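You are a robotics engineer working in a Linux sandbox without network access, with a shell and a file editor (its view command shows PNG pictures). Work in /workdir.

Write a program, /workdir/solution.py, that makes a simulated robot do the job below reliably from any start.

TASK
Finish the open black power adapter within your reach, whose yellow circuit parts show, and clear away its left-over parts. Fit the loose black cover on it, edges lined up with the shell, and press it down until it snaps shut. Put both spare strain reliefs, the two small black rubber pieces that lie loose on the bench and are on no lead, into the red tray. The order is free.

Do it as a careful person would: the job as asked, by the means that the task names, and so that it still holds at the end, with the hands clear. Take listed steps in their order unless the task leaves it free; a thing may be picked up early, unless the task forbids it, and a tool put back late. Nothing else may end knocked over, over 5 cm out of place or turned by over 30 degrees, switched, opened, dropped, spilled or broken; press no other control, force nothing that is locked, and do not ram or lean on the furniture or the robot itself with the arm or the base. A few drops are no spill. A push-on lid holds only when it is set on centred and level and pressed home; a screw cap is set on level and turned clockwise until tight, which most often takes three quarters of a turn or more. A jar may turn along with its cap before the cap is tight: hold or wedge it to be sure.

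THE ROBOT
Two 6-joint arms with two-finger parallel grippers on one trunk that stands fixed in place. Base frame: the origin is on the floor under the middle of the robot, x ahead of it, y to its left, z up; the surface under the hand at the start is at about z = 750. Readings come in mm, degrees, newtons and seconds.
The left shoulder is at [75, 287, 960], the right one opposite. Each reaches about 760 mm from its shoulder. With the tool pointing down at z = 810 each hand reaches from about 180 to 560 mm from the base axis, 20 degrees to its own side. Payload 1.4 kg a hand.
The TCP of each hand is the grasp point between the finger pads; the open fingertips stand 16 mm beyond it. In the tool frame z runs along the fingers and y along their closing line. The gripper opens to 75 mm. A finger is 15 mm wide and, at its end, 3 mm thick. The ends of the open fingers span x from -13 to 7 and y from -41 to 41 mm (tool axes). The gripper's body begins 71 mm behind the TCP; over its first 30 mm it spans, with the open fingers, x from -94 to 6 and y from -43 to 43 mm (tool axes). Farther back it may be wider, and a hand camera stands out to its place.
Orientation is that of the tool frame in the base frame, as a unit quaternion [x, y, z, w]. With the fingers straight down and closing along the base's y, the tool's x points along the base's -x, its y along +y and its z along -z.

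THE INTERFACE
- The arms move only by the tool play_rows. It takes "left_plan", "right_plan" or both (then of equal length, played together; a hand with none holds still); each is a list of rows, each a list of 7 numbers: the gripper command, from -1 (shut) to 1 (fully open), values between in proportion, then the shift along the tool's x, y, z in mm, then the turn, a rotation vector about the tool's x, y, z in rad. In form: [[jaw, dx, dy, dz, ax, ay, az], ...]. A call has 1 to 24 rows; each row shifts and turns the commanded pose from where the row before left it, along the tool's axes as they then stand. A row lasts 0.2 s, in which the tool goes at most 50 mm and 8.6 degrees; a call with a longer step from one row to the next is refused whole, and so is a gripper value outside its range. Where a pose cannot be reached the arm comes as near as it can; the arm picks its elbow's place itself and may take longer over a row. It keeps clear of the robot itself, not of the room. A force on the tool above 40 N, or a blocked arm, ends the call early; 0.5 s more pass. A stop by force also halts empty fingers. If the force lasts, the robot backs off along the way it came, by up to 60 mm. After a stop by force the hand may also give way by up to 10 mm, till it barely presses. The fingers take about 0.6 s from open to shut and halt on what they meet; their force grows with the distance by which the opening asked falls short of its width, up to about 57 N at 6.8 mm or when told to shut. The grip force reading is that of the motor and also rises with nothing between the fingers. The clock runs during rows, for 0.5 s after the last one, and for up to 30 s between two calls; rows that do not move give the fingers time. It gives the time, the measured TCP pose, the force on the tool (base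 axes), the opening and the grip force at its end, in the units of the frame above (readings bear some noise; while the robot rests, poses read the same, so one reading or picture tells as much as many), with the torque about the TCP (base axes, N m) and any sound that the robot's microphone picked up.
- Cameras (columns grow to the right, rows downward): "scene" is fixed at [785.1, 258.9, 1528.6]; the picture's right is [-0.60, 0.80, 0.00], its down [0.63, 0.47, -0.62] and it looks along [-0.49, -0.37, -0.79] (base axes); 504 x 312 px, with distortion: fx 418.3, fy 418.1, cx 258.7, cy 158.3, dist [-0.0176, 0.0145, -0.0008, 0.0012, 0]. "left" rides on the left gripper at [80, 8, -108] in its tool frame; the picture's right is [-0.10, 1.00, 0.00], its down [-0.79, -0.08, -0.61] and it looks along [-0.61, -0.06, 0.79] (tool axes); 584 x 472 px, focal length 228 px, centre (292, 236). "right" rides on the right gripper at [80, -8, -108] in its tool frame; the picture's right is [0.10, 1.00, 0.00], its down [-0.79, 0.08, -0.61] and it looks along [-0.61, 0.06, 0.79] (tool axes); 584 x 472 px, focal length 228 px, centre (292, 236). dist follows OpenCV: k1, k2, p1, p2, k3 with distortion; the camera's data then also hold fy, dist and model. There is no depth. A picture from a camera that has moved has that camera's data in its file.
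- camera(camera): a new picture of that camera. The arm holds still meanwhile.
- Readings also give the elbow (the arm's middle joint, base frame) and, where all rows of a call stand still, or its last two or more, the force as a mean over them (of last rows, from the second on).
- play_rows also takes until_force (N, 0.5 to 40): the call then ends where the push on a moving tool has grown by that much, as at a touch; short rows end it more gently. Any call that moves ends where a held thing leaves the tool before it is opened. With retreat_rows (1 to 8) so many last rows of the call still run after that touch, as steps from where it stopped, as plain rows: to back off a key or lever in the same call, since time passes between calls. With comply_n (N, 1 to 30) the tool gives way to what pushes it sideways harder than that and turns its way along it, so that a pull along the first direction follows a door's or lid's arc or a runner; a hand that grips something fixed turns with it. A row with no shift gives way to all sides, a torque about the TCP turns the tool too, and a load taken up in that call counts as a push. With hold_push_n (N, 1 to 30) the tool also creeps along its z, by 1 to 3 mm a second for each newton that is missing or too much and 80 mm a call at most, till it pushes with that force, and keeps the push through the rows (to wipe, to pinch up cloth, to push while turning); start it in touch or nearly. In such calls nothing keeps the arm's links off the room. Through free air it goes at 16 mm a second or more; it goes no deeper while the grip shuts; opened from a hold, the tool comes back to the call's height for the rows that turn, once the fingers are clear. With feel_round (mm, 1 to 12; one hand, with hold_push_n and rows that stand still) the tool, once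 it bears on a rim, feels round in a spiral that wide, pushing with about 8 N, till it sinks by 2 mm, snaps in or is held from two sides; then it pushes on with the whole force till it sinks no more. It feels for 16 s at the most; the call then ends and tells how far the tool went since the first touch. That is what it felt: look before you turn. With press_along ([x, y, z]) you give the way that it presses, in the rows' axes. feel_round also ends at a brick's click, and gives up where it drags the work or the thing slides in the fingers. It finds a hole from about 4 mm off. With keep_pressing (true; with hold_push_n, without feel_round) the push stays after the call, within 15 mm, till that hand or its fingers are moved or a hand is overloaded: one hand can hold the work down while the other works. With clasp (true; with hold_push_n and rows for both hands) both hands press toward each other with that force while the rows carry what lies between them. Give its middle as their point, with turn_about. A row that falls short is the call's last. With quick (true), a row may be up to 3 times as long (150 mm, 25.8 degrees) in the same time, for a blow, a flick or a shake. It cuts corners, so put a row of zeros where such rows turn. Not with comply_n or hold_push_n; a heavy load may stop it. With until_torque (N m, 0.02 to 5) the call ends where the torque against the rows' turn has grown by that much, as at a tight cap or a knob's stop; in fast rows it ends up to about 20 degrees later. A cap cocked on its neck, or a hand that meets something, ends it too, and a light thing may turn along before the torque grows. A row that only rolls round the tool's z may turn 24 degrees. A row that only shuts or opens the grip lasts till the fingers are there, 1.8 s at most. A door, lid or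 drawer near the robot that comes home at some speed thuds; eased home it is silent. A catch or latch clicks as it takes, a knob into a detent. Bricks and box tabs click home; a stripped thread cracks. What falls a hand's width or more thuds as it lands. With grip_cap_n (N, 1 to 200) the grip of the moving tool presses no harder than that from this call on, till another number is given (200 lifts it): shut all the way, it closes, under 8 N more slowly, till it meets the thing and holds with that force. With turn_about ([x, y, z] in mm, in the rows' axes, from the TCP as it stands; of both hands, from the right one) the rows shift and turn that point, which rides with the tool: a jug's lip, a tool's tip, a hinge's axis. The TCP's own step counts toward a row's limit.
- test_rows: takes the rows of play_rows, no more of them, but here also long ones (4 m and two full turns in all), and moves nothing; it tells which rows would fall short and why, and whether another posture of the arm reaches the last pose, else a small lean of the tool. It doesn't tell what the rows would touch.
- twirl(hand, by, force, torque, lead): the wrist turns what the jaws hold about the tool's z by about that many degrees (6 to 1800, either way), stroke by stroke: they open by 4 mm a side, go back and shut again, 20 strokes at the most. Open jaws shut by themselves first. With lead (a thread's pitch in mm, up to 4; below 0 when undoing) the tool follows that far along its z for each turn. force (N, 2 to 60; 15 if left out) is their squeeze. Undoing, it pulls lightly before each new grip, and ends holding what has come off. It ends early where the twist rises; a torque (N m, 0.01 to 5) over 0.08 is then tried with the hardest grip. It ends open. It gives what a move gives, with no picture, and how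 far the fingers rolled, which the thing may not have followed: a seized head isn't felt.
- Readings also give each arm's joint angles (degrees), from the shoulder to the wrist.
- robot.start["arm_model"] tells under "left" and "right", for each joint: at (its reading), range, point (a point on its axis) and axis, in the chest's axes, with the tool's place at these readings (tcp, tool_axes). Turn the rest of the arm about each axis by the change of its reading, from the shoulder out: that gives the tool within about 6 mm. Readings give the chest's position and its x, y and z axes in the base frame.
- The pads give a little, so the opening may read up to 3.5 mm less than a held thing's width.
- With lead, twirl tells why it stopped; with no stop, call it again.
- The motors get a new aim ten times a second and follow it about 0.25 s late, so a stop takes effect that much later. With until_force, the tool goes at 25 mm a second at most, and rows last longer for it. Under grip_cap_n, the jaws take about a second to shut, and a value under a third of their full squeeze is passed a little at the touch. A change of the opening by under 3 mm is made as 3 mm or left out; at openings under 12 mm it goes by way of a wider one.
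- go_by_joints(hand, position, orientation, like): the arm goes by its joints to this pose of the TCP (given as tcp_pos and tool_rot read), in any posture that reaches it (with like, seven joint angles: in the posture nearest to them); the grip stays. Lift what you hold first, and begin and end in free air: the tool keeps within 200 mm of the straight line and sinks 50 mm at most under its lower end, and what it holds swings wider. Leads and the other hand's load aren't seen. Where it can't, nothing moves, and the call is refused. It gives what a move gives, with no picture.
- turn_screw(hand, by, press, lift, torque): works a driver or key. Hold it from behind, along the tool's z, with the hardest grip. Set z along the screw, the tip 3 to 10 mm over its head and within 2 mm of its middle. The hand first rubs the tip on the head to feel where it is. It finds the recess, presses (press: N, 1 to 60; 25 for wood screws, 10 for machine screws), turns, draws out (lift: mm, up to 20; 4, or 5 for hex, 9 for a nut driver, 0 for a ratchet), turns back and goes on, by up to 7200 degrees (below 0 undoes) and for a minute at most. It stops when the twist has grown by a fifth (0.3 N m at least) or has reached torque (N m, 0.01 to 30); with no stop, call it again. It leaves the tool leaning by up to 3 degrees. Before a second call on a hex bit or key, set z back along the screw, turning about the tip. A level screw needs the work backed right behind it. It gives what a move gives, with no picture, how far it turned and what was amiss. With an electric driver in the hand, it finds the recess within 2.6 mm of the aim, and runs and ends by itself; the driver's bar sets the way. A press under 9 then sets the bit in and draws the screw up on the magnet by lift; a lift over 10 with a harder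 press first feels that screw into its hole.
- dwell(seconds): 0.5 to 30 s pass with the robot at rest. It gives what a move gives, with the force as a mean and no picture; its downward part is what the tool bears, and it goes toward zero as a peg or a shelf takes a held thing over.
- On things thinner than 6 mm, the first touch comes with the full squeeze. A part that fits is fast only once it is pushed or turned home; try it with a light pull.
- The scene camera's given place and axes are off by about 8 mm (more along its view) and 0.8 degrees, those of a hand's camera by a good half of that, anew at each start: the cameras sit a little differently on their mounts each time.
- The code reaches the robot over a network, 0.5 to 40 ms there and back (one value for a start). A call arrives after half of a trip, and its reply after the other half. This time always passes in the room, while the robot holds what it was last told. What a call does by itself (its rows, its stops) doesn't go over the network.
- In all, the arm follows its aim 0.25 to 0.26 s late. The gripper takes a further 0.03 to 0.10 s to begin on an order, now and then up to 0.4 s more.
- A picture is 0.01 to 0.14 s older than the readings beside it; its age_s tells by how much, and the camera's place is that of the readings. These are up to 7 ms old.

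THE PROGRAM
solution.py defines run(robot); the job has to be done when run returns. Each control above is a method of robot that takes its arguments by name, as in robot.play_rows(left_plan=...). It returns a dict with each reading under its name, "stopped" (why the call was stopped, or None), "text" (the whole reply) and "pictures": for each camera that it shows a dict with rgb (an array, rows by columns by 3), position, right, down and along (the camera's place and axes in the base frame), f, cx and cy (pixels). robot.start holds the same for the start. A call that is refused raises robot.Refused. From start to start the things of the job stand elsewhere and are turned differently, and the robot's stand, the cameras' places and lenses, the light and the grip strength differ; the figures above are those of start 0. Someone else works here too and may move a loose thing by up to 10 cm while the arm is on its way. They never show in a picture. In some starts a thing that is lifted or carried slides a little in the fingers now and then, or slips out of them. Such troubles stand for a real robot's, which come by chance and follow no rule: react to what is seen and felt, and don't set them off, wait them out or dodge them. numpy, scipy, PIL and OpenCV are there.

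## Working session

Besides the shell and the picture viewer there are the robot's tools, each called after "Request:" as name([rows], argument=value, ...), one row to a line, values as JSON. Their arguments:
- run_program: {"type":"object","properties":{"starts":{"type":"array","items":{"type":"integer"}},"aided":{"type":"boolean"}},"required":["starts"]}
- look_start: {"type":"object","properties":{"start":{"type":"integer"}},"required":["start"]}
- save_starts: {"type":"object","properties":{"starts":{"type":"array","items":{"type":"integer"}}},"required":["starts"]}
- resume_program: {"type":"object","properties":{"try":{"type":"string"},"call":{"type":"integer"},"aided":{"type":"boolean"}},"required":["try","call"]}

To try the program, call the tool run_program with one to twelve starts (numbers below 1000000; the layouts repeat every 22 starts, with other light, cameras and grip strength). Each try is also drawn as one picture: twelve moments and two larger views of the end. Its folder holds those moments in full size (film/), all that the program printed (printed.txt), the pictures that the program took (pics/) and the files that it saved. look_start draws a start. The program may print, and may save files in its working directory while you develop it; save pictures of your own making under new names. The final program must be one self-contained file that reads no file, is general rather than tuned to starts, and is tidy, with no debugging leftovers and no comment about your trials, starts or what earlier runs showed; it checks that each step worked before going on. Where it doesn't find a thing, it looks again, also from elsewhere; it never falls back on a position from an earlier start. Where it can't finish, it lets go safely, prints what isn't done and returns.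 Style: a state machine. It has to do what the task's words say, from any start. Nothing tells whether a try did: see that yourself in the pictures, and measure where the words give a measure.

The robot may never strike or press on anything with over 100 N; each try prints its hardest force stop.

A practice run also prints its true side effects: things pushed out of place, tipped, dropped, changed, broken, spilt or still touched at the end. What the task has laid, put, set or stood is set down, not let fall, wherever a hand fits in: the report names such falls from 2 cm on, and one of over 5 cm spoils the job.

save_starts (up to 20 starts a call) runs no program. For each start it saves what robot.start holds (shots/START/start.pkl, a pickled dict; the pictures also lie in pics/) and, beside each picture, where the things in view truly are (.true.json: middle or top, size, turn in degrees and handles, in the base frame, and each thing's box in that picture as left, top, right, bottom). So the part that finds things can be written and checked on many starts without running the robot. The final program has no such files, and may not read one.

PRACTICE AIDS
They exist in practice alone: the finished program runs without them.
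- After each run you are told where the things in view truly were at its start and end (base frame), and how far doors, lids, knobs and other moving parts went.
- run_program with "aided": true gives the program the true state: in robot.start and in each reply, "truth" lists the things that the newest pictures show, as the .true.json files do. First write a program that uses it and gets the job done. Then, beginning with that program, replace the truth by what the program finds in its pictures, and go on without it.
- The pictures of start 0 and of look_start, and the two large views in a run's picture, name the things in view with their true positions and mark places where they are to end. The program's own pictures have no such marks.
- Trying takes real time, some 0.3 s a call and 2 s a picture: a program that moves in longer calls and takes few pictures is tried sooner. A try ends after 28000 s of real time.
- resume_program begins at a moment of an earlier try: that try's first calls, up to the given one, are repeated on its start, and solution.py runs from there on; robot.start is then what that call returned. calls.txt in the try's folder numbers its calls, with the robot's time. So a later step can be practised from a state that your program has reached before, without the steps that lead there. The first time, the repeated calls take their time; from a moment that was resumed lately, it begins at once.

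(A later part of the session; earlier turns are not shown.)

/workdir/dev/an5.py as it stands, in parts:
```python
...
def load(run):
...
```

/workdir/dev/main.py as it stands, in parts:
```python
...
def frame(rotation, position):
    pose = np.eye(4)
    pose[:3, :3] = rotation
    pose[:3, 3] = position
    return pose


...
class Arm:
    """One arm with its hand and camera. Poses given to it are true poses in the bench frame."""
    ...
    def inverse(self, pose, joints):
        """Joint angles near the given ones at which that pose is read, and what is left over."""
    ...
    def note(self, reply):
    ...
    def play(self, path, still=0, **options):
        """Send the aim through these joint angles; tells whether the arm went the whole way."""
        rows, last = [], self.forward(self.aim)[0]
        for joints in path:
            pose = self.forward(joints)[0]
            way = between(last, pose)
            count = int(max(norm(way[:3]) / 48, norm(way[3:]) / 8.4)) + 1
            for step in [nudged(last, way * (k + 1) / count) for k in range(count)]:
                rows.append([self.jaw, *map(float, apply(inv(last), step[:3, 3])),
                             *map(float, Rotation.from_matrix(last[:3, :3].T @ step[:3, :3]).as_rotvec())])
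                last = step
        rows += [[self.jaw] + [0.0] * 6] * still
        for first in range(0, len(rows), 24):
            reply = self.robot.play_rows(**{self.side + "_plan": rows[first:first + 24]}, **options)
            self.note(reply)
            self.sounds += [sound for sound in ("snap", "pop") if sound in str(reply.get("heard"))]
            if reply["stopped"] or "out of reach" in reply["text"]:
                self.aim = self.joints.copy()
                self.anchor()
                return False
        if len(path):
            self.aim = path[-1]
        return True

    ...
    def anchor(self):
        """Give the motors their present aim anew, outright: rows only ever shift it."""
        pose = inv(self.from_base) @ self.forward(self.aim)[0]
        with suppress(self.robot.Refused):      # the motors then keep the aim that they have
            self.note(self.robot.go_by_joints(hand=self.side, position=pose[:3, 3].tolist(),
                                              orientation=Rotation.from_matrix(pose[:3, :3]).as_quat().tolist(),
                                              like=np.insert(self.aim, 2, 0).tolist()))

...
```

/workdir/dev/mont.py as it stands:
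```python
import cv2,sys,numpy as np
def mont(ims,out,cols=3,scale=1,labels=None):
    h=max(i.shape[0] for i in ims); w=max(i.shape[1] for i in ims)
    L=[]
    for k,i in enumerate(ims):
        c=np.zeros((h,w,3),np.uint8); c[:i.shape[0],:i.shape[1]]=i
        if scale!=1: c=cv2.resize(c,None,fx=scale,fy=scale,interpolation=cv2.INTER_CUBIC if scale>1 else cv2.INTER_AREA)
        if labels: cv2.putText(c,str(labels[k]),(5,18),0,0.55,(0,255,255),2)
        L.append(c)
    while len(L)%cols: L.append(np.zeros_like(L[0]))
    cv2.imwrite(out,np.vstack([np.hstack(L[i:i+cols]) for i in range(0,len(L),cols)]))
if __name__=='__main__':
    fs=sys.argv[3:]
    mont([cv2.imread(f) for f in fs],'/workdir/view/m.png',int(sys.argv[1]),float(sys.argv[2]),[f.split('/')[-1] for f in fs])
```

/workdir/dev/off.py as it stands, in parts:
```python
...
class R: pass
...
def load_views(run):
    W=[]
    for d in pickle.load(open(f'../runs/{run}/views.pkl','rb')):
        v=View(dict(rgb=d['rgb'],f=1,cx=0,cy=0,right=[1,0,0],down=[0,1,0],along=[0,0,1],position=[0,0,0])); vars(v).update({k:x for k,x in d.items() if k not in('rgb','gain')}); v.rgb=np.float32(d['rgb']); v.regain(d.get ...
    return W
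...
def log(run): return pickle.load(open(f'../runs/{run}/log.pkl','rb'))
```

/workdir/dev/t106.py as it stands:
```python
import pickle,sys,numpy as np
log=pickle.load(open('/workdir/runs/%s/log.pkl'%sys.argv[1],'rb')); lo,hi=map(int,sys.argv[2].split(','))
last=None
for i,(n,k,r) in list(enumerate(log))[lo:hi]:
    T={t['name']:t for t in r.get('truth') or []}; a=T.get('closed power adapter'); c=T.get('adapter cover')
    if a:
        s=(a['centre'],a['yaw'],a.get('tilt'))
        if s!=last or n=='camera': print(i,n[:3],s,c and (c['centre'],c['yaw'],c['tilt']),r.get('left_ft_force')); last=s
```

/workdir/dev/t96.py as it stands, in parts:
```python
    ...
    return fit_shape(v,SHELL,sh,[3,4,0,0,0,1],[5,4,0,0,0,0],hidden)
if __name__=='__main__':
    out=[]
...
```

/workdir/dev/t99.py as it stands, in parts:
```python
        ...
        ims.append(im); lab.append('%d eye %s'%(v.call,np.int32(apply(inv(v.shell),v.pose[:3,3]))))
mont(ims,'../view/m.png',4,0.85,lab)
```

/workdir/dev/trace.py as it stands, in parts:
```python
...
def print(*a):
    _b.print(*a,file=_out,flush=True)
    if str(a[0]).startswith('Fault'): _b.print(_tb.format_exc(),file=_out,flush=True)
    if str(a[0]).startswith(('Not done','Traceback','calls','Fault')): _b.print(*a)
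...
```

```bash
cd /workdir/dev; cat off.py | head -40; python3 lead2.py 104_start339 | awk '($1>=112 && $1<=135) || ($1>=950 && $1<=963)' | cut -c1-220
```

```text
from main import *
import pickle,json,time,sys
from mont import mont
np.set_printoptions(precision=1,suppress=True,linewidth=200)
class R: pass
def true_bench(T):
    B=flat(0,0,0,-45); ad=[t['centre'] for t in T if t['name']=='closed power adapter'][0]
    return flat((apply(inv(B),ad)[0]+16.2)*2**.5,0,0,-45)
def tpose(T,name,B):
    return [np.r_[apply(inv(B),t['centre']),wrapped(t['yaw']+90+45,360),t['tilt']] for t in T if t['name']==name]
def start_views(s):
    r=R(); r.start=pickle.load(open(f'../shots/{s}/start.pkl','rb'))
    arms=[Arm(r,h) for h in ('left','right')]
    T=[t for c in ('scene','left','right') for t in json.load(open(f'../shots/{s}/pics/000_{c}.true.json'))['things']]
    T=list({(t['name'],tuple(t['centre'])):t for t in T}.values())
    B=find_bench(View(r.start['pictures']['scene'],white_balance(r.start['pictures']['scene'])),[a.view_of(r.start['pictures'][a.side]) for a in arms])
    for a in arms: a.use_bench(B)
    return B,T,[a.place(a.view_of(r.start['pictures'][a.side])) for a in arms]+[scene_view(r.start['pictures']['scene'],B)]
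def old_views(run):
    L=pickle.load(open(f'../runs/{run}/log.pkl','rb')); r=R(); r.start=L[0][2]
    arms={h:Arm(r,h) for h in ('left','right')}; T=r.start['truth']
    B=true_bench(T)
    for a in arms.values(): a.use_bench(B)
    out=[]
    for t,k,rep in L:
        if t=='shot':
            a=arms[k[0]]; a.note(rep); v=a.place(a.view_of(rep['pictures'][k[0]])); v.tag=k; v.error=a.error; out.append(v)
    return B,T,out
def bgr(x): return np.clip(x,0,255).astype(np.uint8)[:,:,::-1].copy()
def draw(im,v,shape,pose,col=(255,0,255),sc=1,hidden=0):
    p,_=outline(v,shape,pose); px=v.project(apply(pose,p))
    for q in px[v.shows(px,hidden)]: cv2.circle(im,tuple(np.round((q+.5)*sc-.5).astype(int)),0,col,-1)
def P(p): return np.r_[p[:3,3], Rotation.from_matrix(p[:3,:3]).as_rotvec(degrees=True)]
def run_views(run, side='left', pre=None, mount=None):
    """all pictures of one arm in a logged run, placed"""
    L=pickle.load(open(f'../runs/{run}/log.pkl','rb'))
    if pre: L=pickle.load(open(f'../runs/{pre[0]}/log.pkl','rb'))[:pre[1]+1]+L[1:]
    r=R(); r.start=L[0][2]; arms=[Arm(r,h) for h in ('left','right')]; pics=r.start['pictures']
    B=find_bench(View(pics['scene']),[a.view_of(pics[a.side]) for a in arms]); a=arms[side=='right']; a.use_bench(B)
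    out=[a.place(a.view_of(pics[side]))]; out[0].call=0
112 1 95.4 daim [0.   0.14] dq [-0.06  0.1 ] true lead [0.4  0.65 0.97 4.83] extra [-0.34 -0.59 -1.21 -4.22] [24.3 -5.9 21. ]
113 1 96.1 daim [0. 0.] dq [0.02 0.01] true lead [0.2  0.69 0.95 4.58] extra [-0.15 -0.65 -1.21 -3.97] [21.7 -8.7 21.2]
115 1 97.2 daim [0.76 0.67] dq [0.41 0.16] true lead [-0.01  0.38 -0.04 -1.47] extra [0.02 0.02 0.31 1.32] [-6.7  2.  -4.5]
116 1 98.0 daim [0.4  0.11] dq [0.24 0.24] true lead [ 0.25  0.18 -0.45 -3.6 ] extra [-0.23  0.39  0.58  3.59] [-14.   11.3 -14.2]
117 1 98.7 daim [ 0.35 -0.07] dq [0.22 0.07] true lead [ 0.01  0.5  -0.01 -1.56] extra [0.   0.19 0.   1.91] [-7.5  2.7 -5.5]
118 1 99.4 daim [0.34 0.  ] dq [ 0.52 -0.24] true lead [  0.12  -0.39  -1.84 -11.62] extra [-0.23  0.91  2.08 11.36] [-49.9  27.4 -43. ]
119 1 100.2 daim [-0.26  0.18] dq [ 0.17 -0.04] true lead [-0.17  0.54  0.31  0.54] extra [ 0.23 -0.45  0.15 -0.84] [ 1.2 -4.8  5.1]
120 1 100.9 daim [-0.05  0.18] dq [0.01 0.02] true lead [-0.05  0.32  0.43  1.9 ] extra [ 0.1  -0.28  0.19 -2.07] [ 5.6 -5.1  5.6]
121 1 101.7 daim [-0.02  0.18] dq [0.04 0.21] true lead [ 0.01  0.1  -0.85 -5.75] extra [ 0.06 -0.12  1.45  6.07] [-28.5  12.4 -19.2]
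122 1 102.4 daim [ 0.01 -0.29] dq [-0.03 -0.11] true lead [-0.24 -0.38 -1.05 -5.87] extra [0.24 0.4  1.46 6.06] [-31.3  10.4 -24.2]
123 1 103.2 daim [-0.01  0.14] dq [-0.01 -0.02] true lead [ 0.09  0.01 -0.35 -2.12] extra [0.02 0.01 0.93 2.23] [-11.9   6.6 -10.1]
124 1 103.9 daim [-0.01  0.18] dq [-0.01 -0.  ] true lead [0.09 0.28 0.52 2.63] extra [ 0.07 -0.26  0.25 -2.58] [ 8.2 -4.   6. ]
125 1 104.7 daim [-0.01  0.18] dq [0.01 0.12] true lead [-0.34 -0.39 -0.45 -1.68] extra [0.49 0.39 1.27 1.89] [-16.9   1.3 -14.9]
126 1 105.4 daim [-0.    0.11] dq [0.02 0.02] true lead [0.03 0.56 0.84 4.22] extra [ 0.03 -0.58  0.07 -3.77] [13.8 -7.  12.4]
127 1 106.2 daim [0.01 0.07] dq [0.02 0.1 ] true lead [-0.08  0.17 -0.4  -2.72] extra [ 0.08 -0.2   1.28  3.54] [-18.6   7.7 -12.6]
128 1 106.9 daim [ 0.01 -0.44] dq [ 0.   -0.01] true lead [-0.26 -0.44 -1.08 -5.85] extra [0.25 0.43 1.54 6.84] [-33.9  12.4 -26.5]
129 1 107.6 daim [ 0.01 -0.23] dq [-0.03  0.  ] true lead [ 0.1  -0.19 -0.88 -4.98] extra [-0.12  0.21  1.11  6.12] [-25.7  15.3 -20.6]
130 1 108.3 daim [-0.01 -0.11] dq [-0.03  0.01] true lead [ 0.27  0.38  0.08 -0.14] extra [-0.24 -0.34  0.02  1.43] [-2.8  4.5  0.3]
131 1 109.0 daim [-0.02 -0.05] dq [-0.01  0.01] true lead [ 0.14 -0.17 -0.16 -0.3 ] extra [-0.13  0.2   0.2   1.74] [-6.4  5.3 -6.5]
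132 1 109.8 daim [-0.02  0.27] dq [ 0.05 -0.16] true lead [-0.19 -0.21 -0.79 -4.41] extra [0.23 0.17 1.26 5.68] [-27.9   9.8 -20.1]
133 1 110.5 daim [0.02 0.09] dq [-0.03 -0.01] true lead [0.02 0.7  0.95 4.61] extra [ 0.04 -0.69 -0.38 -3.21] [14.  -7.9 15.1]
134 1 111.2 daim [-0.    0.14] dq [-0.05  0.04] true lead [0.53 0.36 1.27 7.72] extra [-0.59 -0.31 -0.6  -6.29] [29.5 -5.4 18.6]
135 1 112.0 daim [-0.03  0.18] dq [ 0.02 -0.  ] true lead [-0.06  0.56  1.02  5.59] extra [ 0.1  -0.55 -0.17 -4.87] [ 18.  -10.6  15.7]
951 3 807.2 daim [0. 0.] dq [0.   0.01] true lead [-0.14  0.67  0.51  1.42] extra [ 0.02 -0.23  0.14 -1.76] [ 5.3 -5.4  3.1]
952 5 808.7 daim [-3.42 -7.7 ] dq [-1.29 -8.07] true lead [-0.16 -0.8  -0.47 -0.44] extra [ 0.28 -0.89  1.5   0.2 ] [-7.2 -0.4 -0.2]
953 4 810.0 daim [ 11.26 -11.47] dq [ 10.2 -13.3] true lead [ -0.69  -1.13  -2.13 -15.71] extra [ 0.59  0.5   4.99 13.82] [-71.8  11.  -66.1]
954 1 810.8 daim [-0.54  5.25] dq [0.33 5.18] true lead [-0.38 -0.77 -1.07 -6.79] extra [ 0.34 -0.74  4.01  4.55] [-33.4   3.7 -27.1]
956 3 812.2 daim [2.46 4.61] dq [0.53 5.81] true lead [-0.05  1.3   1.48  7.47] extra [ 0.08 -0.89  0.25 -8.49] [ 29.9 -11.3  26.2]
958 3 813.5 daim [1.64 1.04] dq [2.18 0.25] true lead [-0.13  0.7   0.56  2.03] extra [ 0.05 -0.83  1.96 -3.46] [ 4.7 -2.9  3.7]
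959 1 814.2 daim [0.06 0.18] dq [0.01 1.13] true lead [ -0.04  -0.24  -1.38 -10.09] extra [0.14 0.17 2.97 9.16] [-47.7  12.2 -39.8]
960 1 814.9 daim [0.04 0.18] dq [0.06 0.17] true lead [-0.39  0.83  0.55  1.51] extra [ 0.44 -0.93  1.05 -2.28] [ 2.7 -8.5  8.3]
961 1 815.7 daim [0.05 0.18] dq [0.01 0.05] true lead [0.18 0.84 0.64 2.24] extra [-0.25 -0.9   1.09 -3.03] [9.7 1.  8.9]
962 2 816.6 daim [-1.31 -2.44] dq [-0.22 -2.63] true lead [-0.29 -1.61 -1.67 -8.09] extra [0.45 0.46 3.57 7.06] [-43.8   8.6 -43.2]
963 3 817.7 daim [0. 0.] dq [0.06 0.03] true lead [-0.16 -0.98 -1.25 -6.81] extra [ 0.26 -0.23  3.12  5.87] [-35.4   7.3 -30.3]
```

```bash
cd /workdir/dev; cat > t110.py <<'EOF'
from off import *
import matplotlib; matplotlib.use('Agg')
import matplotlib.pyplot as plt
def data(run,side='left'):
    L=pickle.load(open(f'../runs/{run}/log.pkl','rb'))
    r=R(); r.start=L[0][2]; a=Arm(r,side); c=a.read_pose; aim=a.joints.copy(); out=[]
    for i,(n,k,rep) in enumerate(L[1:],1):
        if n=='go_by_joints' and k['hand']==side:
            c=frame(Rotation.from_quat(k['orientation']).as_matrix(),k['position']); aim=a.inverse(c,aim)[0]; a.note(rep)
        if n!='play_rows' or side+'_plan' not in k: continue
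        q0=a.joints.copy(); a.note(rep); a0=aim
        for row in k[side+'_plan']:
            c=c@frame(Rotation.from_rotvec(row[4:]).as_matrix(),row[1:4]); aim=a.inverse(c,aim)[0]
        if rep['stopped']: c=a.read_pose; aim=a.joints.copy()
        out.append(np.r_[i,aim-a0,a.joints-q0,aim-a.joints,a.joints])
    return np.array(out)
if __name__=='__main__':
    runs=sys.argv[1:]
    fig,ax=plt.subplots(4,len(runs),figsize=(16,10),squeeze=False)
    for c,run in enumerate(runs):
        D=data(run)
        for j in (1,2,3):
            dq=D[:,7+j]; l=D[:,13+j]
            ax[j-1,c].plot(D[dq>0.08,0],l[dq>0.08],'r.',D[dq<-0.08,0],l[dq<-0.08],'b.',ms=3); ax[j-1,c].grid(); ax[j-1,c].set_title(run+' joint %d'%j); ax[j-1,c].set_ylim(-3,3.5)
        ax[3,c].plot(D[:,0],D[:,19+2],'k.',ms=2)
    plt.tight_layout(); plt.savefig('../view/m.png',dpi=80)
EOF
python3 t110.py 104_start339 104_start343 2>&1 | tail -3; grep -c . ../runs/104_start339/trace.txt; grep "^   #" ../runs/104_start339/trace.txt | cut -c1-200 | head -20
```

```text
    import matplotlib; matplotlib.use('Agg')
    ^^^^^^^^^^^^^^^^^
ModuleNotFoundError: No module named 'matplotlib'
370
```

```bash
cd /workdir/dev; python3 - <<'EOF'
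s=open('t110.py').read()
s=s.replace("import matplotlib; matplotlib.use('Agg')\nimport matplotlib.pyplot as plt\n","")
s=s[:s.index("if __name__")]+'''if __name__=='__main__':
    for run in sys.argv[1:]:
        D=data(run); print(run)
        for lo in range(0,int(D[-1,0]),100):
            S=D[(D[:,0]>=lo)&(D[:,0]<lo+100)]
            if len(S)<20: continue
            t='%4d elbow %3d '%(lo,np.median(S[:,21]))
            for j in (1,2,3):
                dq=S[:,7+j]; l=S[:,13+j]; up=l[(dq>0.08)&(dq<2)]; dn=l[(dq<-0.08)&(dq>-2)]
                t+=' | j%d up %5.2f (%2d) dn %5.2f (%2d)'%(j,np.median(up) if len(up) else np.nan,len(up),np.median(dn) if len(dn) else np.nan,len(dn))
            print(t)
'''
open('t110.py','w').write(s)
EOF
python3 t110.py 104_start339 104_start343 104_start347 104_start341 2>&1 | tail -40
```

```text
104_start339
   0 elbow  73  | j1 up  0.91 (20) dn -1.06 ( 4) | j2 up -0.03 (11) dn -0.01 (23) | j3 up  0.03 (20) dn -0.04 (12)
 100 elbow  75  | j1 up  0.46 ( 6) dn -1.26 ( 3) | j2 up  0.59 (15) dn  0.15 (14) | j3 up  0.31 (21) dn  0.32 (19)
 200 elbow  63  | j1 up  0.41 (21) dn -1.03 (13) | j2 up  0.73 (18) dn -0.02 (35) | j3 up  0.12 (36) dn  0.54 (19)
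 300 elbow  63  | j1 up -0.10 ( 3) dn -0.49 ( 8) | j2 up  0.96 (26) dn  0.74 (16) | j3 up  0.31 (17) dn  0.38 (31)
 400 elbow  63  | j1 up -0.17 (11) dn  0.07 ( 8) | j2 up  0.82 (24) dn  0.66 (24) | j3 up -0.13 (24) dn -0.31 (29)
 500 elbow  61  | j1 up  0.30 (14) dn -1.23 ( 3) | j2 up  1.10 (20) dn  0.22 ( 9) | j3 up -0.38 ( 9) dn -0.80 (28)
 600 elbow  86  | j1 up  0.12 (14) dn -1.12 ( 3) | j2 up  1.04 (18) dn  0.49 ( 7) | j3 up -0.39 ( 9) dn -0.61 (30)
 700 elbow  68  | j1 up  0.40 ( 9) dn -1.25 (11) | j2 up  1.19 (30) dn  0.84 ( 8) | j3 up -0.31 (15) dn -0.44 (35)
 800 elbow  66  | j1 up  0.18 (25) dn -1.23 (15) | j2 up  1.36 (16) dn  0.80 (18) | j3 up -0.34 (14) dn -0.87 (21)
 900 elbow  56  | j1 up -0.24 (17) dn -1.66 (13) | j2 up  1.78 (20) dn  1.07 (10) | j3 up -0.71 (12) dn -0.92 (25)
1000 elbow  52  | j1 up -0.31 (26) dn -1.18 (11) | j2 up  2.30 (16) dn  1.52 (14) | j3 up -0.62 (11) dn -0.76 (15)
1100 elbow  83  | j1 up -0.21 (18) dn -1.45 ( 4) | j2 up  1.02 (10) dn  0.29 (16) | j3 up  0.03 (22) dn -0.43 (15)
1200 elbow  83  | j1 up -0.41 (11) dn -1.17 ( 8) | j2 up  0.99 (28) dn  0.64 (11) | j3 up -0.26 (17) dn -0.38 (24)
1300 elbow  65  | j1 up -0.21 (12) dn -1.56 ( 7) | j2 up  1.14 (33) dn  1.10 (11) | j3 up -0.55 (18) dn -0.29 (33)
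1400 elbow  63  | j1 up -0.48 (13) dn -1.69 (15) | j2 up  1.41 (28) dn  1.70 ( 7) | j3 up -0.70 (14) dn -0.42 (22)
1500 elbow  45  | j1 up -0.85 (17) dn -2.07 (12) | j2 up  1.89 (14) dn  0.45 ( 8) | j3 up -0.27 (12) dn -0.59 (19)
1600 elbow  71  | j1 up  0.25 (10) dn -1.30 ( 5) | j2 up  0.98 (13) dn  0.97 ( 9) | j3 up  0.02 (12) dn -0.29 (18)
1800 elbow  73  | j1 up  0.07 ( 1) dn -1.29 ( 2) | j2 up  0.79 ( 5) dn   nan ( 0) | j3 up   nan ( 0) dn -0.26 ( 2)
104_start343
   0 elbow  67  | j1 up  0.69 ( 9) dn -0.68 ( 5) | j2 up  0.29 (24) dn  0.11 ( 8) | j3 up -0.09 ( 6) dn -0.34 (25)
 100 elbow  74  | j1 up  0.68 (16) dn  0.09 ( 5) | j2 up  0.00 (23) dn -0.32 (27) | j3 up -0.07 (19) dn -0.18 (33)
 200 elbow  70  | j1 up  0.87 (20) dn  0.03 (20) | j2 up -0.40 (30) dn -0.58 (21) | j3 up  0.12 (21) dn  0.15 (29)
 300 elbow  66  | j1 up  0.94 (20) dn  0.03 ( 9) | j2 up -0.19 (27) dn -0.50 (21) | j3 up  0.19 (15) dn  0.07 (38)
104_start347
   0 elbow  72  | j1 up  0.72 (10) dn -1.01 ( 7) | j2 up  0.38 (28) dn  0.14 ( 8) | j3 up -0.36 ( 6) dn -0.36 (32)
 100 elbow  94  | j1 up  0.66 ( 8) dn   nan ( 0) | j2 up  0.38 (24) dn  0.08 (19) | j3 up -0.43 (20) dn -0.49 (35)
 200 elbow  68  | j1 up  0.44 (10) dn -0.97 ( 7) | j2 up  0.42 (12) dn  0.02 (10) | j3 up -0.62 ( 9) dn -0.32 (16)
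104_start341
   0 elbow  70  | j1 up  0.67 (10) dn -0.47 ( 4) | j2 up  0.33 (23) dn  0.06 ( 6) | j3 up -0.17 ( 5) dn -0.30 (25)
 100 elbow  67  | j1 up  0.72 (14) dn -0.72 ( 4) | j2 up  0.30 (25) dn  0.12 (10) | j3 up -0.15 ( 7) dn -0.31 (41)
```

```bash
cd /workdir/dev; cat res.py xq.py | head -70; python3 - <<'EOF'
from t110 import *
np.set_printoptions(precision=2,suppress=True,linewidth=200)
D=data('104_start339')
L=pickle.load(open('../runs/104_start339/log.pkl','rb'))
print(L[0][2]['arm_model']['left']['range'])
for r in D[(D[:,0]>=150)&(D[:,0]<=262)]:
    i=int(r[0]); print(i,'da',r[2:5],'dq',r[8:11],'lead',r[14:17],'q',r[20:23].round(1),L[i][2]['left_tcp_pos'][2],L[i][2]['left_ft_force'][2])
EOF
```

```text
import glob as _glob
def resumed(robot,run,call=None):
    if call is None:
        clocks={int(l.split()[0]):float(l.split()[1]) for l in open(f'/workdir/runs/{run}/calls.txt') if l[0].isdigit()}
        calls=[int(f.split('state')[-1][:-4]) for f in _glob.glob(f'/workdir/runs/{run}/state*.pkl')]
        call=min(calls,key=lambda c:abs(clocks.get(c,0)-robot.start['clock']))
    name,J,A=_pickle.load(open(f'/workdir/runs/{run}/state{call}.pkl','rb')); print('resumed at',call,name)
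    job=Job.__new__(Job); vars(job).update(J); job.robot=robot; arms=[]
    for d in A:
        a=Arm.__new__(Arm); vars(a).update(d); a.robot=robot; arms.append(a)
    job.left,job.right=arms; job.working=arms[J.get('_w','right' if name.endswith(('relief','tray')) else 'left')=='right']; job.grips=J.get('grips',[]); job.views={a:[] for a in arms}
    return job,getattr(job,name)
def seat_test(job,x,press=True):
    job.SEAT_X=x; arm=job.left; state=job.line_up_cover
    while state!=job.check_cover: state=state()
    job.see_cover_on_shell(arm.look())
    if press: press_test(job,(10,20,25))
def _run0(robot):
    Q=open('/workdir/dev/queue.txt').read().split('\n'); open('/workdir/dev/queue.txt','w').write('\n'.join(Q[1:]))
    run,code=Q[0].split(' ',1); print('EXP',Q[0]); job,state=resumed(robot,run); exec(code,globals(),dict(job=job,arm=job.left,state=state,robot=robot))
[[-148.0, 173.0], [-88.0, 118.0], [0.0, 0.0], [2.0, 175.0], [-88.0, 88.0], [2.0, 178.0], [-118.0, 118.0]]
150 da [ 0.03  0.16 -0.15] dq [ 0.03 -0.01 -0.02] lead [-0.06  0.37  0.17] q [50.7 75.9 16.5] 811.8 0.1
151 da [ 0.03  0.08 -0.08] dq [-0.04 -0.01  0.  ] lead [0.01 0.46 0.08] q [50.7 75.9 16.5] 812.2 1.6
152 da [-0.    0.14 -0.04] dq [ 0.04  0.01 -0.01] lead [-0.04  0.6   0.05] q [50.7 75.9 16.5] 811.8 0.6
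153 da [ 0.02  0.08 -0.02] dq [-0.   -0.01 -0.01] lead [-0.02  0.68  0.03] q [50.7 75.9 16.5] 811.9 1.1
154 da [ 0.01  0.09 -0.01] dq [0. 0. 0.] lead [-0.01  0.77  0.01] q [50.7 75.9 16.5] 811.8 1.5
155 da [ 0.01  0.08 -0.01] dq [-0.01  0.    0.01] lead [0.01 0.84 0.  ] q [50.7 75.9 16.5] 811.9 1.2
156 da [-0.    0.09 -0.  ] dq [-0.    0.09 -0.21] lead [0.   0.84 0.21] q [50.7 76.  16.3] 811.8 0.6
157 da [-0.   -0.42  0.17] dq [0.01 0.01 0.01] lead [-0.01  0.41  0.37] q [50.7 76.  16.3] 811.6 0.4
158 da [ 0.01 -0.21  0.17] dq [-0.02 -0.    0.01] lead [0.02 0.21 0.53] q [50.7 76.  16.3] 811.8 0.3
159 da [-0.01 -0.1   0.14] dq [ 0.03 -0.1   0.29] lead [-0.02  0.21  0.38] q [50.7 75.9 16.6] 811.6 0.9
160 da [0. 0. 0.] dq [-0.03 -0.01  0.  ] lead [0.01 0.22 0.38] q [50.7 75.9 16.6] 811.9 -0.6
161 da [-0.    0.14 -0.19] dq [-0.   -0.01 -0.01] lead [0.01 0.36 0.2 ] q [50.7 75.8 16.6] 812.0 -0.5
162 da [-0.    0.13 -0.1 ] dq [-0.02  0.03  0.03] lead [0.02 0.46 0.07] q [50.7 75.9 16.6] 811.9 1.2
163 da [0. 0. 0.] dq [0. 0. 0.] lead [0.02 0.46 0.07] q [50.7 75.9 16.6] 811.9 0.0
165 da [-0.01  0.18 -0.45] dq [ 0.03  0.01 -0.1 ] lead [-0.02  0.63 -0.28] q [50.7 75.9 16.5] 811.8 1.9
166 da [ 0.01  0.18 -0.13] dq [ 0.   -0.01 -0.01] lead [-0.01  0.82 -0.41] q [50.7 75.9 16.5] 811.8 1.3
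167 da [ 0.01  0.18 -0.12] dq [-0.01  0.21 -0.49] lead [ 0.    0.79 -0.04] q [50.7 76.1 16. ] 811.6 1.1
168 da [-0.    0.11  0.43] dq [-0.01  0.2  -0.4 ] lead [0.01 0.71 0.79] q [50.7 76.3 15.6] 811.3 0.1
169 da [-0.   -0.35  0.16] dq [ 0. -0. -0.] lead [-0.    0.36  0.95] q [50.7 76.3 15.6] 811.3 0.4
170 da [ 0.   -0.18  0.17] dq [ 0.01 -0.01 -0.01] lead [-0.01  0.19  1.13] q [50.7 76.3 15.6] 811.2 0.3
171 da [ 0.01 -0.09  0.17] dq [-0.02  0.01  0.01] lead [0.01 0.08 1.28] q [50.7 76.3 15.6] 811.3 0.0
172 da [-0.01 -0.04  0.17] dq [ 0.01  0.   -0.  ] lead [-0.    0.04  1.45] q [50.7 76.3 15.6] 811.2 0.7
173 da [ 0.   -0.02  0.17] dq [ 0.06 -0.53  1.15] lead [-0.06  0.56  0.46] q [50.8 75.7 16.7] 811.6 -0.2
174 da [ 0.03  0.18 -0.84] dq [-0.06  0.21 -0.38] lead [ 0.02  0.53 -0.01] q [50.7 76.  16.4] 811.6 1.0
175 da [-0.01  0.18  0.  ] dq [ 0.02  0.13 -0.38] lead [-0.01  0.57  0.37] q [50.7 76.1 16. ] 811.4 0.2
176 da [0.   0.08 0.17] dq [-0.    0.14 -0.35] lead [0.   0.51 0.89] q [50.7 76.2 15.6] 811.3 1.8
177 da [-0.   -0.25  0.16] dq [0.01 0.   0.  ] lead [-0.01  0.25  1.05] q [50.7 76.2 15.6] 811.2 0.4
178 da [ 0.   -0.13  0.17] dq [-0.01  0.01  0.01] lead [0.01 0.11 1.2 ] q [50.7 76.2 15.7] 811.2 0.6
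179 da [-0.   -0.06  0.17] dq [-0.01 -0.02 -0.01] lead [0.01 0.07 1.38] q [50.7 76.2 15.6] 811.4 0.3
180 da [-0.01 -0.04  0.17] dq [0.   0.02 0.02] lead [0.   0.02 1.53] q [50.7 76.2 15.7] 811.2 -0.1
181 da [-0.   -0.01  0.17] dq [-0.01 -0.21  0.5 ] lead [0.01 0.22 1.2 ] q [50.7 76.  16.2] 811.6 -0.1
182 da [-0.01  0.17  0.08] dq [ 0.04 -0.07  0.11] lead [-0.04  0.46  1.16] q [50.7 76.  16.3] 811.4 -0.6
183 da [0.02 0.13 0.08] dq [-0.01 -0.    0.  ] lead [-0.01  0.59  1.23] q [50.7 76.  16.3] 811.5 1.0
184 da [ 0.    0.15 -0.61] dq [ 0.03 -0.01 -0.02] lead [-0.04  0.75  0.64] q [50.8 76.  16.2] 811.3 0.8
185 da [0.02 0.1  0.12] dq [-0.01 -0.01 -0.  ] lead [-0.01  0.86  0.77] q [50.7 76.  16.2] 811.4 1.1
186 da [0.01 0.11 0.12] dq [-0.03  0.09 -0.1 ] lead [0.02 0.88 0.98] q [50.7 76.  16.1] 811.3 1.7
187 da [-0.01  0.1   0.14] dq [0.01 0.   0.  ] lead [0.   0.97 1.12] q [50.7 76.  16.1] 811.2 1.0
188 da [-0.    0.08  0.15] dq [-0.    0.06 -0.05] lead [0.   1.   1.32] q [50.7 76.1 16.1] 811.0 0.7
189 da [-0.01 -0.49  0.16] dq [-0.02 -0.05  0.07] lead [0.02 0.55 1.41] q [50.7 76.1 16.2] 811.3 0.7
190 da [-0.01  0.1   0.1 ] dq [-0.02 -0.    0.  ] lead [0.03 0.65 1.51] q [50.7 76.1 16.2] 811.5 0.5
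191 da [-0.02  0.14  0.06] dq [ 0. -0. -0.] lead [0.01 0.8  1.57] q [50.7 76.1 16.2] 811.5 0.8
192 da [-1.38 -1.64 -0.2 ] dq [-0.11 -0.79  1.21] lead [-1.26 -0.05  0.16] q [50.6 75.3 17.4] 815.0 -2.6
194 da [-0.34 -0.37  0.23] dq [-0.28 -0.41  0.39] lead [-1.32 -0.01 -0.  ] q [50.3 74.9 17.8] 819.4 -2.4
195 da [ 0.66 -0.41  0.39] dq [0.03 0.02 0.11] lead [-0.69 -0.44  0.28] q [50.3 74.9 17.9] 818.8 -1.1
196 da [ 0.34 -0.18  0.16] dq [ 0.03 -0.14  0.29] lead [-0.38 -0.48  0.15] q [50.4 74.7 18.2] 818.8 -1.2
197 da [-0.43  0.24  0.23] dq [-0.02 -0.02  0.04] lead [-0.79 -0.22  0.34] q [50.3 74.7 18.2] 819.0 -1.5
198 da [-0.35  0.11  0.17] dq [-0.04 -0.02  0.09] lead [-1.1  -0.09  0.41] q [50.3 74.7 18.3] 819.3 -1.6
199 da [ 0.55 -0.33  0.16] dq [ 0.05 -0.21  0.47] lead [-0.6 -0.2  0.1] q [50.3 74.5 18.8] 819.2 -1.7
200 da [-0.34  0.1   0.21] dq [-0.01  0.    0.01] lead [-0.93 -0.1   0.3 ] q [50.3 74.5 18.8] 819.3 -1.5
201 da [-0.35  0.05  0.08] dq [-0.03 -0.08  0.23] lead [-1.25  0.03  0.16] q [50.3 74.4 19. ] 819.6 -1.0
202 da [-0.34  0.28 -0.08] dq [-0.16 -0.02  0.07] lead [-1.43  0.33  0.01] q [50.2 74.4 19.1] 821.1 -2.8
203 da [ 0.72 -0.75  0.37] dq [ 0.06 -0.25  0.36] lead [-0.77 -0.17  0.03] q [50.2 74.1 19.4] 821.4 -0.9
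204 da [ 0.38 -0.25  0.35] dq [ 0.05 -0.2  -0.01] lead [-0.44 -0.21  0.39] q [50.3 73.9 19.4] 822.1 -1.9
205 da [0. 0. 0.] dq [-0.01 -0.   -0.  ] lead [-0.43 -0.21  0.39] q [50.3 73.9 19.4] 822.2 -1.0
206 da [-1.13 -0.98  1.52] dq [-0.12 -1.25  1.85] lead [-1.45  0.07  0.06] q [50.1 72.7 21.3] 827.4 -2.5
207 da [-0.57  2.48 -2.26] dq [-0.46  1.85 -2.05] lead [-1.55  0.7  -0.15] q [49.7 74.5 19.2] 824.5 -1.4
209 da [ 2.36 -1.12  0.53] dq [ 0.27 -0.19  0.22] lead [ 0.53 -0.23  0.17] q [49.9 74.3 19.4] 822.6 1.2
210 da [ 0.34 -0.19  0.22] dq [ 0.18 -0.02 -0.02] lead [ 0.7  -0.39  0.4 ] q [50.1 74.3 19.4] 821.1 0.8
211 da [ 0.35 -0.18  0.17] dq [ 0.43 -0.25  0.04] lead [ 0.61 -0.32  0.53] q [50.5 74.1 19.5] 818.4 0.8
212 da [ 0.34 -0.18  0.16] dq [ 0.45 -0.68  0.34] lead [0.51 0.18 0.35] q [51.  73.4 19.8] 817.6 0.8
213 da [ 0.34 -0.59  0.16] dq [ 0.42 -0.65 -0.05] lead [0.43 0.23 0.57] q [51.4 72.7 19.7] 817.5 1.7
214 da [ 0.37 -0.65  0.16] dq [ 0.46 -0.64  0.47] lead [0.34 0.23 0.27] q [51.9 72.1 20.2] 816.0 1.0
215 da [ 0.46 -0.64  0.16] dq [ 0.32 -0.23  0.07] lead [ 0.48 -0.18  0.37] q [52.2 71.9 20.3] 814.2 0.8
216 da [ 0.32 -0.24  0.17] dq [ 0.49 -0.58  0.32] lead [0.31 0.17 0.21] q [52.7 71.3 20.6] 812.4 1.1
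217 da [-0.16 -0.59  0.17] dq [ 0.12 -0.8   0.79] lead [ 0.04  0.38 -0.4 ] q [52.8 70.5 21.4] 814.6 0.1
218 da [-0.02 -0.8   0.79] dq [ 0.04 -0.22  0.17] lead [-0.02 -0.2   0.22] q [52.8 70.3 21.5] 815.2 -0.2
219 da [ 0.01 -0.22  0.16] dq [-0.04 -0.24  0.17] lead [ 0.02 -0.17  0.22] q [52.8 70.  21.7] 816.7 0.1
220 da [-0.01 -0.25  0.17] dq [ 0.01 -0.11  0.09] lead [ 0.01 -0.31  0.29] q [52.8 69.9 21.8] 817.1 0.0
221 da [-0.   -0.18  0.17] dq [ 0.02 -0.2   0.09] lead [-0.02 -0.29  0.36] q [52.8 69.7 21.9] 817.9 0.4
222 da [ 0.01 -0.18  0.16] dq [ 0.02 -0.4   0.39] lead [-0.03 -0.07  0.14] q [52.9 69.3 22.3] 819.4 0.1
223 da [ 0.01 -0.34  0.25] dq [-0.01 -0.27  0.24] lead [-0.01 -0.15  0.14] q [52.9 69.  22.5] 820.6 -0.1
224 da [ 0.   -0.27  0.24] dq [-0.03 -0.23  0.27] lead [ 0.02 -0.19  0.11] q [52.8 68.8 22.8] 821.7 -0.1
225 da [ 0.57 -0.23  0.28] dq [ 0.17 -0.15  0.07] lead [ 0.42 -0.27  0.32] q [53.  68.7 22.9] 820.8 1.7
226 da [-0.21 -0.18  0.16] dq [ 0.09 -0.47  0.53] lead [ 0.12  0.02 -0.05] q [53.1 68.2 23.4] 821.8 -0.7
227 da [-0.06 -0.44  0.43] dq [ 0.06 -0.79  0.69] lead [-0.    0.37 -0.31] q [53.1 67.4 24.1] 824.7 -0.8
228 da [ 0.   -0.79  0.69] dq [ 0.06 -0.79  0.63] lead [-0.06  0.37 -0.24] q [53.2 66.6 24.7] 827.7 0.5
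229 da [ 0.03 -0.18  0.63] dq [-0.02  0.24 -0.16] lead [-0.01 -0.05  0.54] q [53.2 66.9 24.6] 826.7 1.1
230 da [ 0.01 -0.37  0.16] dq [ 0.02 -0.12  0.17] lead [-0.03 -0.29  0.53] q [53.2 66.7 24.7] 826.9 -0.1
231 da [ 0.02 -0.14  0.17] dq [-0.04  0.01 -0.01] lead [ 0.03 -0.44  0.71] q [53.2 66.7 24.7] 827.3 -2.0
232 da [-0.02 -0.08  0.17] dq [ 0.05 -0.07  0.15] lead [-0.03 -0.46  0.73] q [53.2 66.7 24.9] 827.0 -0.7
233 da [ 0.02 -0.1   0.16] dq [-0.03 -0.    0.01] lead [ 0.02 -0.56  0.88] q [53.2 66.7 24.9] 827.3 -0.5
234 da [-0.01  0.28  0.17] dq [ 0.16 -0.8   1.08] lead [-0.15  0.53 -0.03] q [53.3 65.9 26. ] 828.7 0.1
235 da [0.07 0.18 0.41] dq [-0.03 -0.01  0.31] lead [-0.05  0.71  0.08] q [53.3 65.9 26.3] 828.5 0.5
236 da [0.02 0.18 0.31] dq [-0.15  0.32 -0.06] lead [0.12 0.57 0.44] q [53.2 66.2 26.2] 828.1 0.4
237 da [-0.06  0.18  0.17] dq [ 0.03 -0.03  0.06] lead [0.03 0.78 0.55] q [53.2 66.2 26.3] 827.9 0.1
238 da [-0.02  0.18  0.16] dq [-0.1   0.44 -0.67] lead [0.11 0.52 1.38] q [53.1 66.6 25.6] 827.4 2.5
239 da [-0.06  0.12  0.16] dq [-0.03  0.03  0.04] lead [0.08 0.61 1.51] q [53.1 66.6 25.6] 827.4 1.3
240 da [-0.04  0.13  0.17] dq [ 0.05  0.02 -0.1 ] lead [-0.01  0.73  1.77] q [53.1 66.6 25.5] 826.9 1.5
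241 da [-1.23 -1.74 -0.35] dq [-0.18 -0.57  1.02] lead [-1.06 -0.44  0.4 ] q [52.9 66.1 26.6] 830.3 -1.7
243 da [ 1.87 -0.18  0.16] dq [ 0.5  -0.83  0.67] lead [ 0.31  0.2  -0.11] q [53.4 65.2 27.2] 829.3 0.2
244 da [ 0.49 -0.61  0.49] dq [ 0.35 -0.26  0.06] lead [ 0.45 -0.15  0.32] q [53.8 65.  27.3] 827.4 1.0
245 da [ 0.35 -0.27  0.17] dq [ 0.39 -0.72  0.38] lead [0.41 0.31 0.11] q [54.2 64.3 27.7] 827.2 1.4
246 da [ 0.31 -0.73  0.28] dq [-0.01 -0.08  0.03] lead [ 0.72 -0.34  0.36] q [54.2 64.2 27.7] 827.7 1.4
247 da [ 0.26 -0.18  0.16] dq [ 0.32 -0.5   0.19] lead [ 0.67 -0.02  0.33] q [54.5 63.7 27.9] 827.2 0.5
248 da [-0.33  0.44  0.17] dq [-0.05  0.01  0.04] lead [0.39 0.4  0.46] q [54.4 63.7 27.9] 827.6 1.1
249 da [-0.19  0.18  0.16] dq [ 0.02  0.03 -0.08] lead [0.18 0.55 0.7 ] q [54.4 63.7 27.8] 827.4 1.0
250 da [-0.09  0.18  0.16] dq [ 0.03  0.04 -0.27] lead [0.06 0.7  1.14] q [54.5 63.8 27.6] 827.4 1.6
251 da [-0.03  0.13  0.16] dq [0.02 0.02 0.01] lead [0.01 0.81 1.29] q [54.5 63.8 27.6] 827.1 0.5
252 da [-0.01  0.1   0.16] dq [-0.01 -0.   -0.  ] lead [0.01 0.91 1.46] q [54.5 63.8 27.6] 827.2 1.3
253 da [-0.01  0.11  0.17] dq [-0.01 -0.01 -0.  ] lead [0.01 1.03 1.63] q [54.5 63.8 27.6] 827.3 2.0
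254 da [-0.01  0.13  0.16] dq [-0.03  0.06  0.07] lead [0.03 1.1  1.72] q [54.5 63.8 27.7] 827.1 0.5
255 da [-1.25 -2.15 -0.3 ] dq [-0.12 -1.09  1.48] lead [-1.09  0.04 -0.05] q [54.3 62.7 29.1] 832.3 -2.9
257 da [0.55 0.38 0.43] dq [ 0.08 -0.2   0.41] lead [-0.63  0.62 -0.02] q [54.4 62.5 29.5] 832.0 0.3
258 da [0.32 0.18 0.41] dq [0.03 0.02 0.31] lead [-0.34  0.78  0.08] q [54.4 62.6 29.8] 831.1 0.3
259 da [0.17 0.19 0.31] dq [ 0.03  0.44 -0.13] lead [-0.21  0.53  0.51] q [54.5 63.  29.7] 828.4 -0.1
260 da [0.1  0.18 0.17] dq [-0.02 -0.1   0.31] lead [-0.08  0.8   0.37] q [54.4 62.9 30. ] 828.7 0.8
261 da [0.04 0.18 0.17] dq [ 0.01  0.03 -0.17] lead [-0.05  0.95  0.7 ] q [54.5 62.9 29.9] 828.7 1.5
262 da [0.02 0.18 0.16] dq [-0.05  0.14 -0.08] lead [0.03 0.98 0.95] q [54.4 63.1 29.8] 828.5 0.2
```

```bash
cd /workdir/dev; python3 t106.py 104_start339 54,460 | cut -c1-170 | head -60; cat t98.py
```

```text
54 cam ([559.0, 14.0, 772.0], -133.0, 0) ([629.0, 78.0, 765.0], -135.0, 0) None
59 cam ([559.0, 14.0, 772.0], -133.0, 0) ([629.0, 78.0, 765.0], -135.0, 0) None
61 cam ([559.0, 14.0, 772.0], -133.0, 0) ([629.0, 78.0, 765.0], -135.0, 0) None
70 cam ([559.0, 14.0, 772.0], -133.0, 0) ([630.0, 78.0, 766.0], -135.0, 0) None
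73 cam ([559.0, 14.0, 772.0], -133.0, 0) ([556.0, 18.0, 801.0], -133.0, 2) None
114 cam ([559.0, 14.0, 772.0], -133.0, 0) ([559.0, 13.0, 802.0], -133.0, 6) None
143 pla ([559.0, 14.0, 772.0], -134.0, 0) ([558.0, 13.0, 789.0], -133.0, 6) [1.1, -0.1, -2.7]
144 cam ([559.0, 14.0, 772.0], -134.0, 0) ([558.0, 13.0, 789.0], -133.0, 6) None
145 pla ([559.0, 14.0, 772.0], -133.0, 0) ([559.0, 13.0, 789.0], -133.0, 6) [-1.6, 0.0, -0.4]
164 cam ([559.0, 14.0, 772.0], -133.0, 0) ([559.0, 14.0, 789.0], -133.0, 6) None
193 cam ([559.0, 14.0, 772.0], -133.0, 0) ([559.0, 14.0, 791.0], -133.0, 6) None
208 cam ([559.0, 14.0, 772.0], -133.0, 0) ([559.0, 15.0, 801.0], -133.0, 6) None
210 pla ([558.0, 14.0, 772.0], -133.0, 0) ([559.0, 16.0, 798.0], -133.0, 7) [-0.7, 0.3, 0.8]
213 pla ([559.0, 14.0, 772.0], -133.0, 0) ([562.0, 13.0, 795.0], -133.0, 7) [-5.5, 2.4, 1.7]
214 pla ([559.0, 15.0, 772.0], -133.0, 0) ([562.0, 13.0, 793.0], -133.0, 7) [-4.6, 4.0, 1.0]
215 pla ([558.0, 15.0, 772.0], -133.0, 0) ([562.0, 13.0, 791.0], -133.0, 7) [-6.2, 3.5, 0.8]
217 pla ([559.0, 15.0, 772.0], -133.0, 0) ([564.0, 12.0, 792.0], -133.0, 7) [-9.8, 5.4, 0.1]
242 cam ([559.0, 15.0, 772.0], -133.0, 0) ([566.0, 12.0, 806.0], -133.0, 8) None
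256 cam ([559.0, 15.0, 772.0], -133.0, 0) ([569.0, 11.0, 808.0], -133.0, 9) None
269 cam ([559.0, 15.0, 772.0], -133.0, 0) ([565.0, 13.0, 810.0], -133.0, 10) None
281 cam ([559.0, 15.0, 772.0], -133.0, 0) ([566.0, 12.0, 811.0], -133.0, 10) None
293 cam ([559.0, 15.0, 772.0], -133.0, 0) ([568.0, 11.0, 815.0], -133.0, 10) None
311 cam ([559.0, 15.0, 772.0], -133.0, 0) ([564.0, 13.0, 806.0], -133.0, 10) None
324 cam ([559.0, 15.0, 772.0], -133.0, 0) ([568.0, 11.0, 814.0], -133.0, 9) None
339 cam ([559.0, 15.0, 772.0], -133.0, 0) ([564.0, 13.0, 807.0], -133.0, 10) None
344 pla ([558.0, 16.0, 772.0], -134.0, 0) ([559.0, 16.0, 800.0], -133.0, 11) [0.0, -0.3, 0.6]
380 cam ([558.0, 16.0, 772.0], -134.0, 0) ([560.0, 15.0, 799.0], -133.0, 11) None
382 pla ([558.0, 16.0, 772.0], -133.0, 0) ([558.0, 16.0, 799.0], -133.0, 11) [5.1, -2.3, 0.2]
390 cam ([558.0, 16.0, 772.0], -133.0, 0) ([558.0, 16.0, 799.0], -133.0, 11) None
396 pla ([557.0, 17.0, 772.0], -134.0, 0) ([558.0, 16.0, 799.0], -134.0, 11) [-8.6, 4.6, 1.4]
399 cam ([557.0, 17.0, 772.0], -134.0, 0) ([559.0, 16.0, 806.0], -134.0, 11) None
417 pla ([556.0, 17.0, 772.0], -134.0, 0) ([557.0, 17.0, 798.0], -135.0, 11) [-2.8, 1.1, 0.3]
418 pla ([556.0, 18.0, 772.0], -134.0, 0) ([558.0, 17.0, 801.0], -135.0, 11) [-1.8, 0.0, -0.6]
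422 pla ([554.0, 19.0, 772.0], -134.0, 0) ([555.0, 18.0, 795.0], -135.0, 12) [-9.5, 5.6, 0.5]
425 pla ([554.0, 19.0, 772.0], -133.0, 0) ([558.0, 18.0, 801.0], -134.0, 11) [4.6, -2.6, -0.9]
434 pla ([554.0, 19.0, 772.0], -134.0, 0) ([556.0, 18.0, 798.0], -135.0, 12) [-1.5, 0.8, -0.8]
435 pla ([554.0, 19.0, 772.0], -133.0, 0) ([557.0, 18.0, 800.0], -135.0, 11) [-8.7, 4.4, -1.5]
from off import *
ims=[];lab=[]
for a in sys.argv[1:]:
    run,cs=a.split(':'); W={v.call:v for v in load_views(run)}
    for c in cs.split(','):
        v=W[int(c)]; cov=v.tool@v.held
        im,sl=zoom(v,np.r_[apply(cov,box((-56,0),(-36,36),(0,20))),apply(v.shell,box([-62],(-34,34),(0,17)))],3,1.8,4); draw(im,v,COVER,cov,sc=3); draw(im,v,SHELL,v.shell,(0,255,0),sc=3); ims.append(im[sl]); lab.append(c)
        hid=v.silhouette(apply(cov,COVER),2); print(c,'cover %.2f'%fit_shape(v,COVER,cov,np.full(6,.01))[1],'shell %.2f'%fit_shell(v,v.shell,[.3,4,0],[0,4,0],hid)[1],rim_offset(v,v.shell),apply(inv(v.shell),v.pose[:3,3]),P(v.held))
mont(ims,'../view/m.png',3,1.0,lab)
```

```bash
cd /workdir/dev; python3 t98.py 104_start339:73,114,164,208,256,380
```

```text
73 cover 0.59 shell 1.00 -2.4868995751603507e-14 [-157.2   10.1   97.2] [   1.1    0.    25.7   -0.  -145.1   -0.4]
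114 cover 0.35 shell 1.00 -2.4868995751603507e-14 [-147.5    8.3  108.8] [   1.1    0.    25.7   -0.  -145.1   -0.4]
164 cover 0.26 shell 1.00 -2.4868995751603507e-14 [-147.1    9.5   96.3] [   1.1    0.    25.7   -0.  -145.1   -0.4]
208 cover 0.60 shell 1.00 -2.4868995751603507e-14 [-147.4   10.4  109.2] [  -0.7   -0.1   23.8    0.  -149.9   -0.5]
256 cover 0.61 shell 0.93 -2.4868995751603507e-14 [-132.8   11.6  124. ] [  -1.7   -0.    22.4    0.  -151.1   -0.6]
380 cover 0.32 shell 0.91 -1.7000000000000188 [-140.2   10.   120.2] [  -1.7   -0.    22.4    0.  -151.1   -0.6]
```

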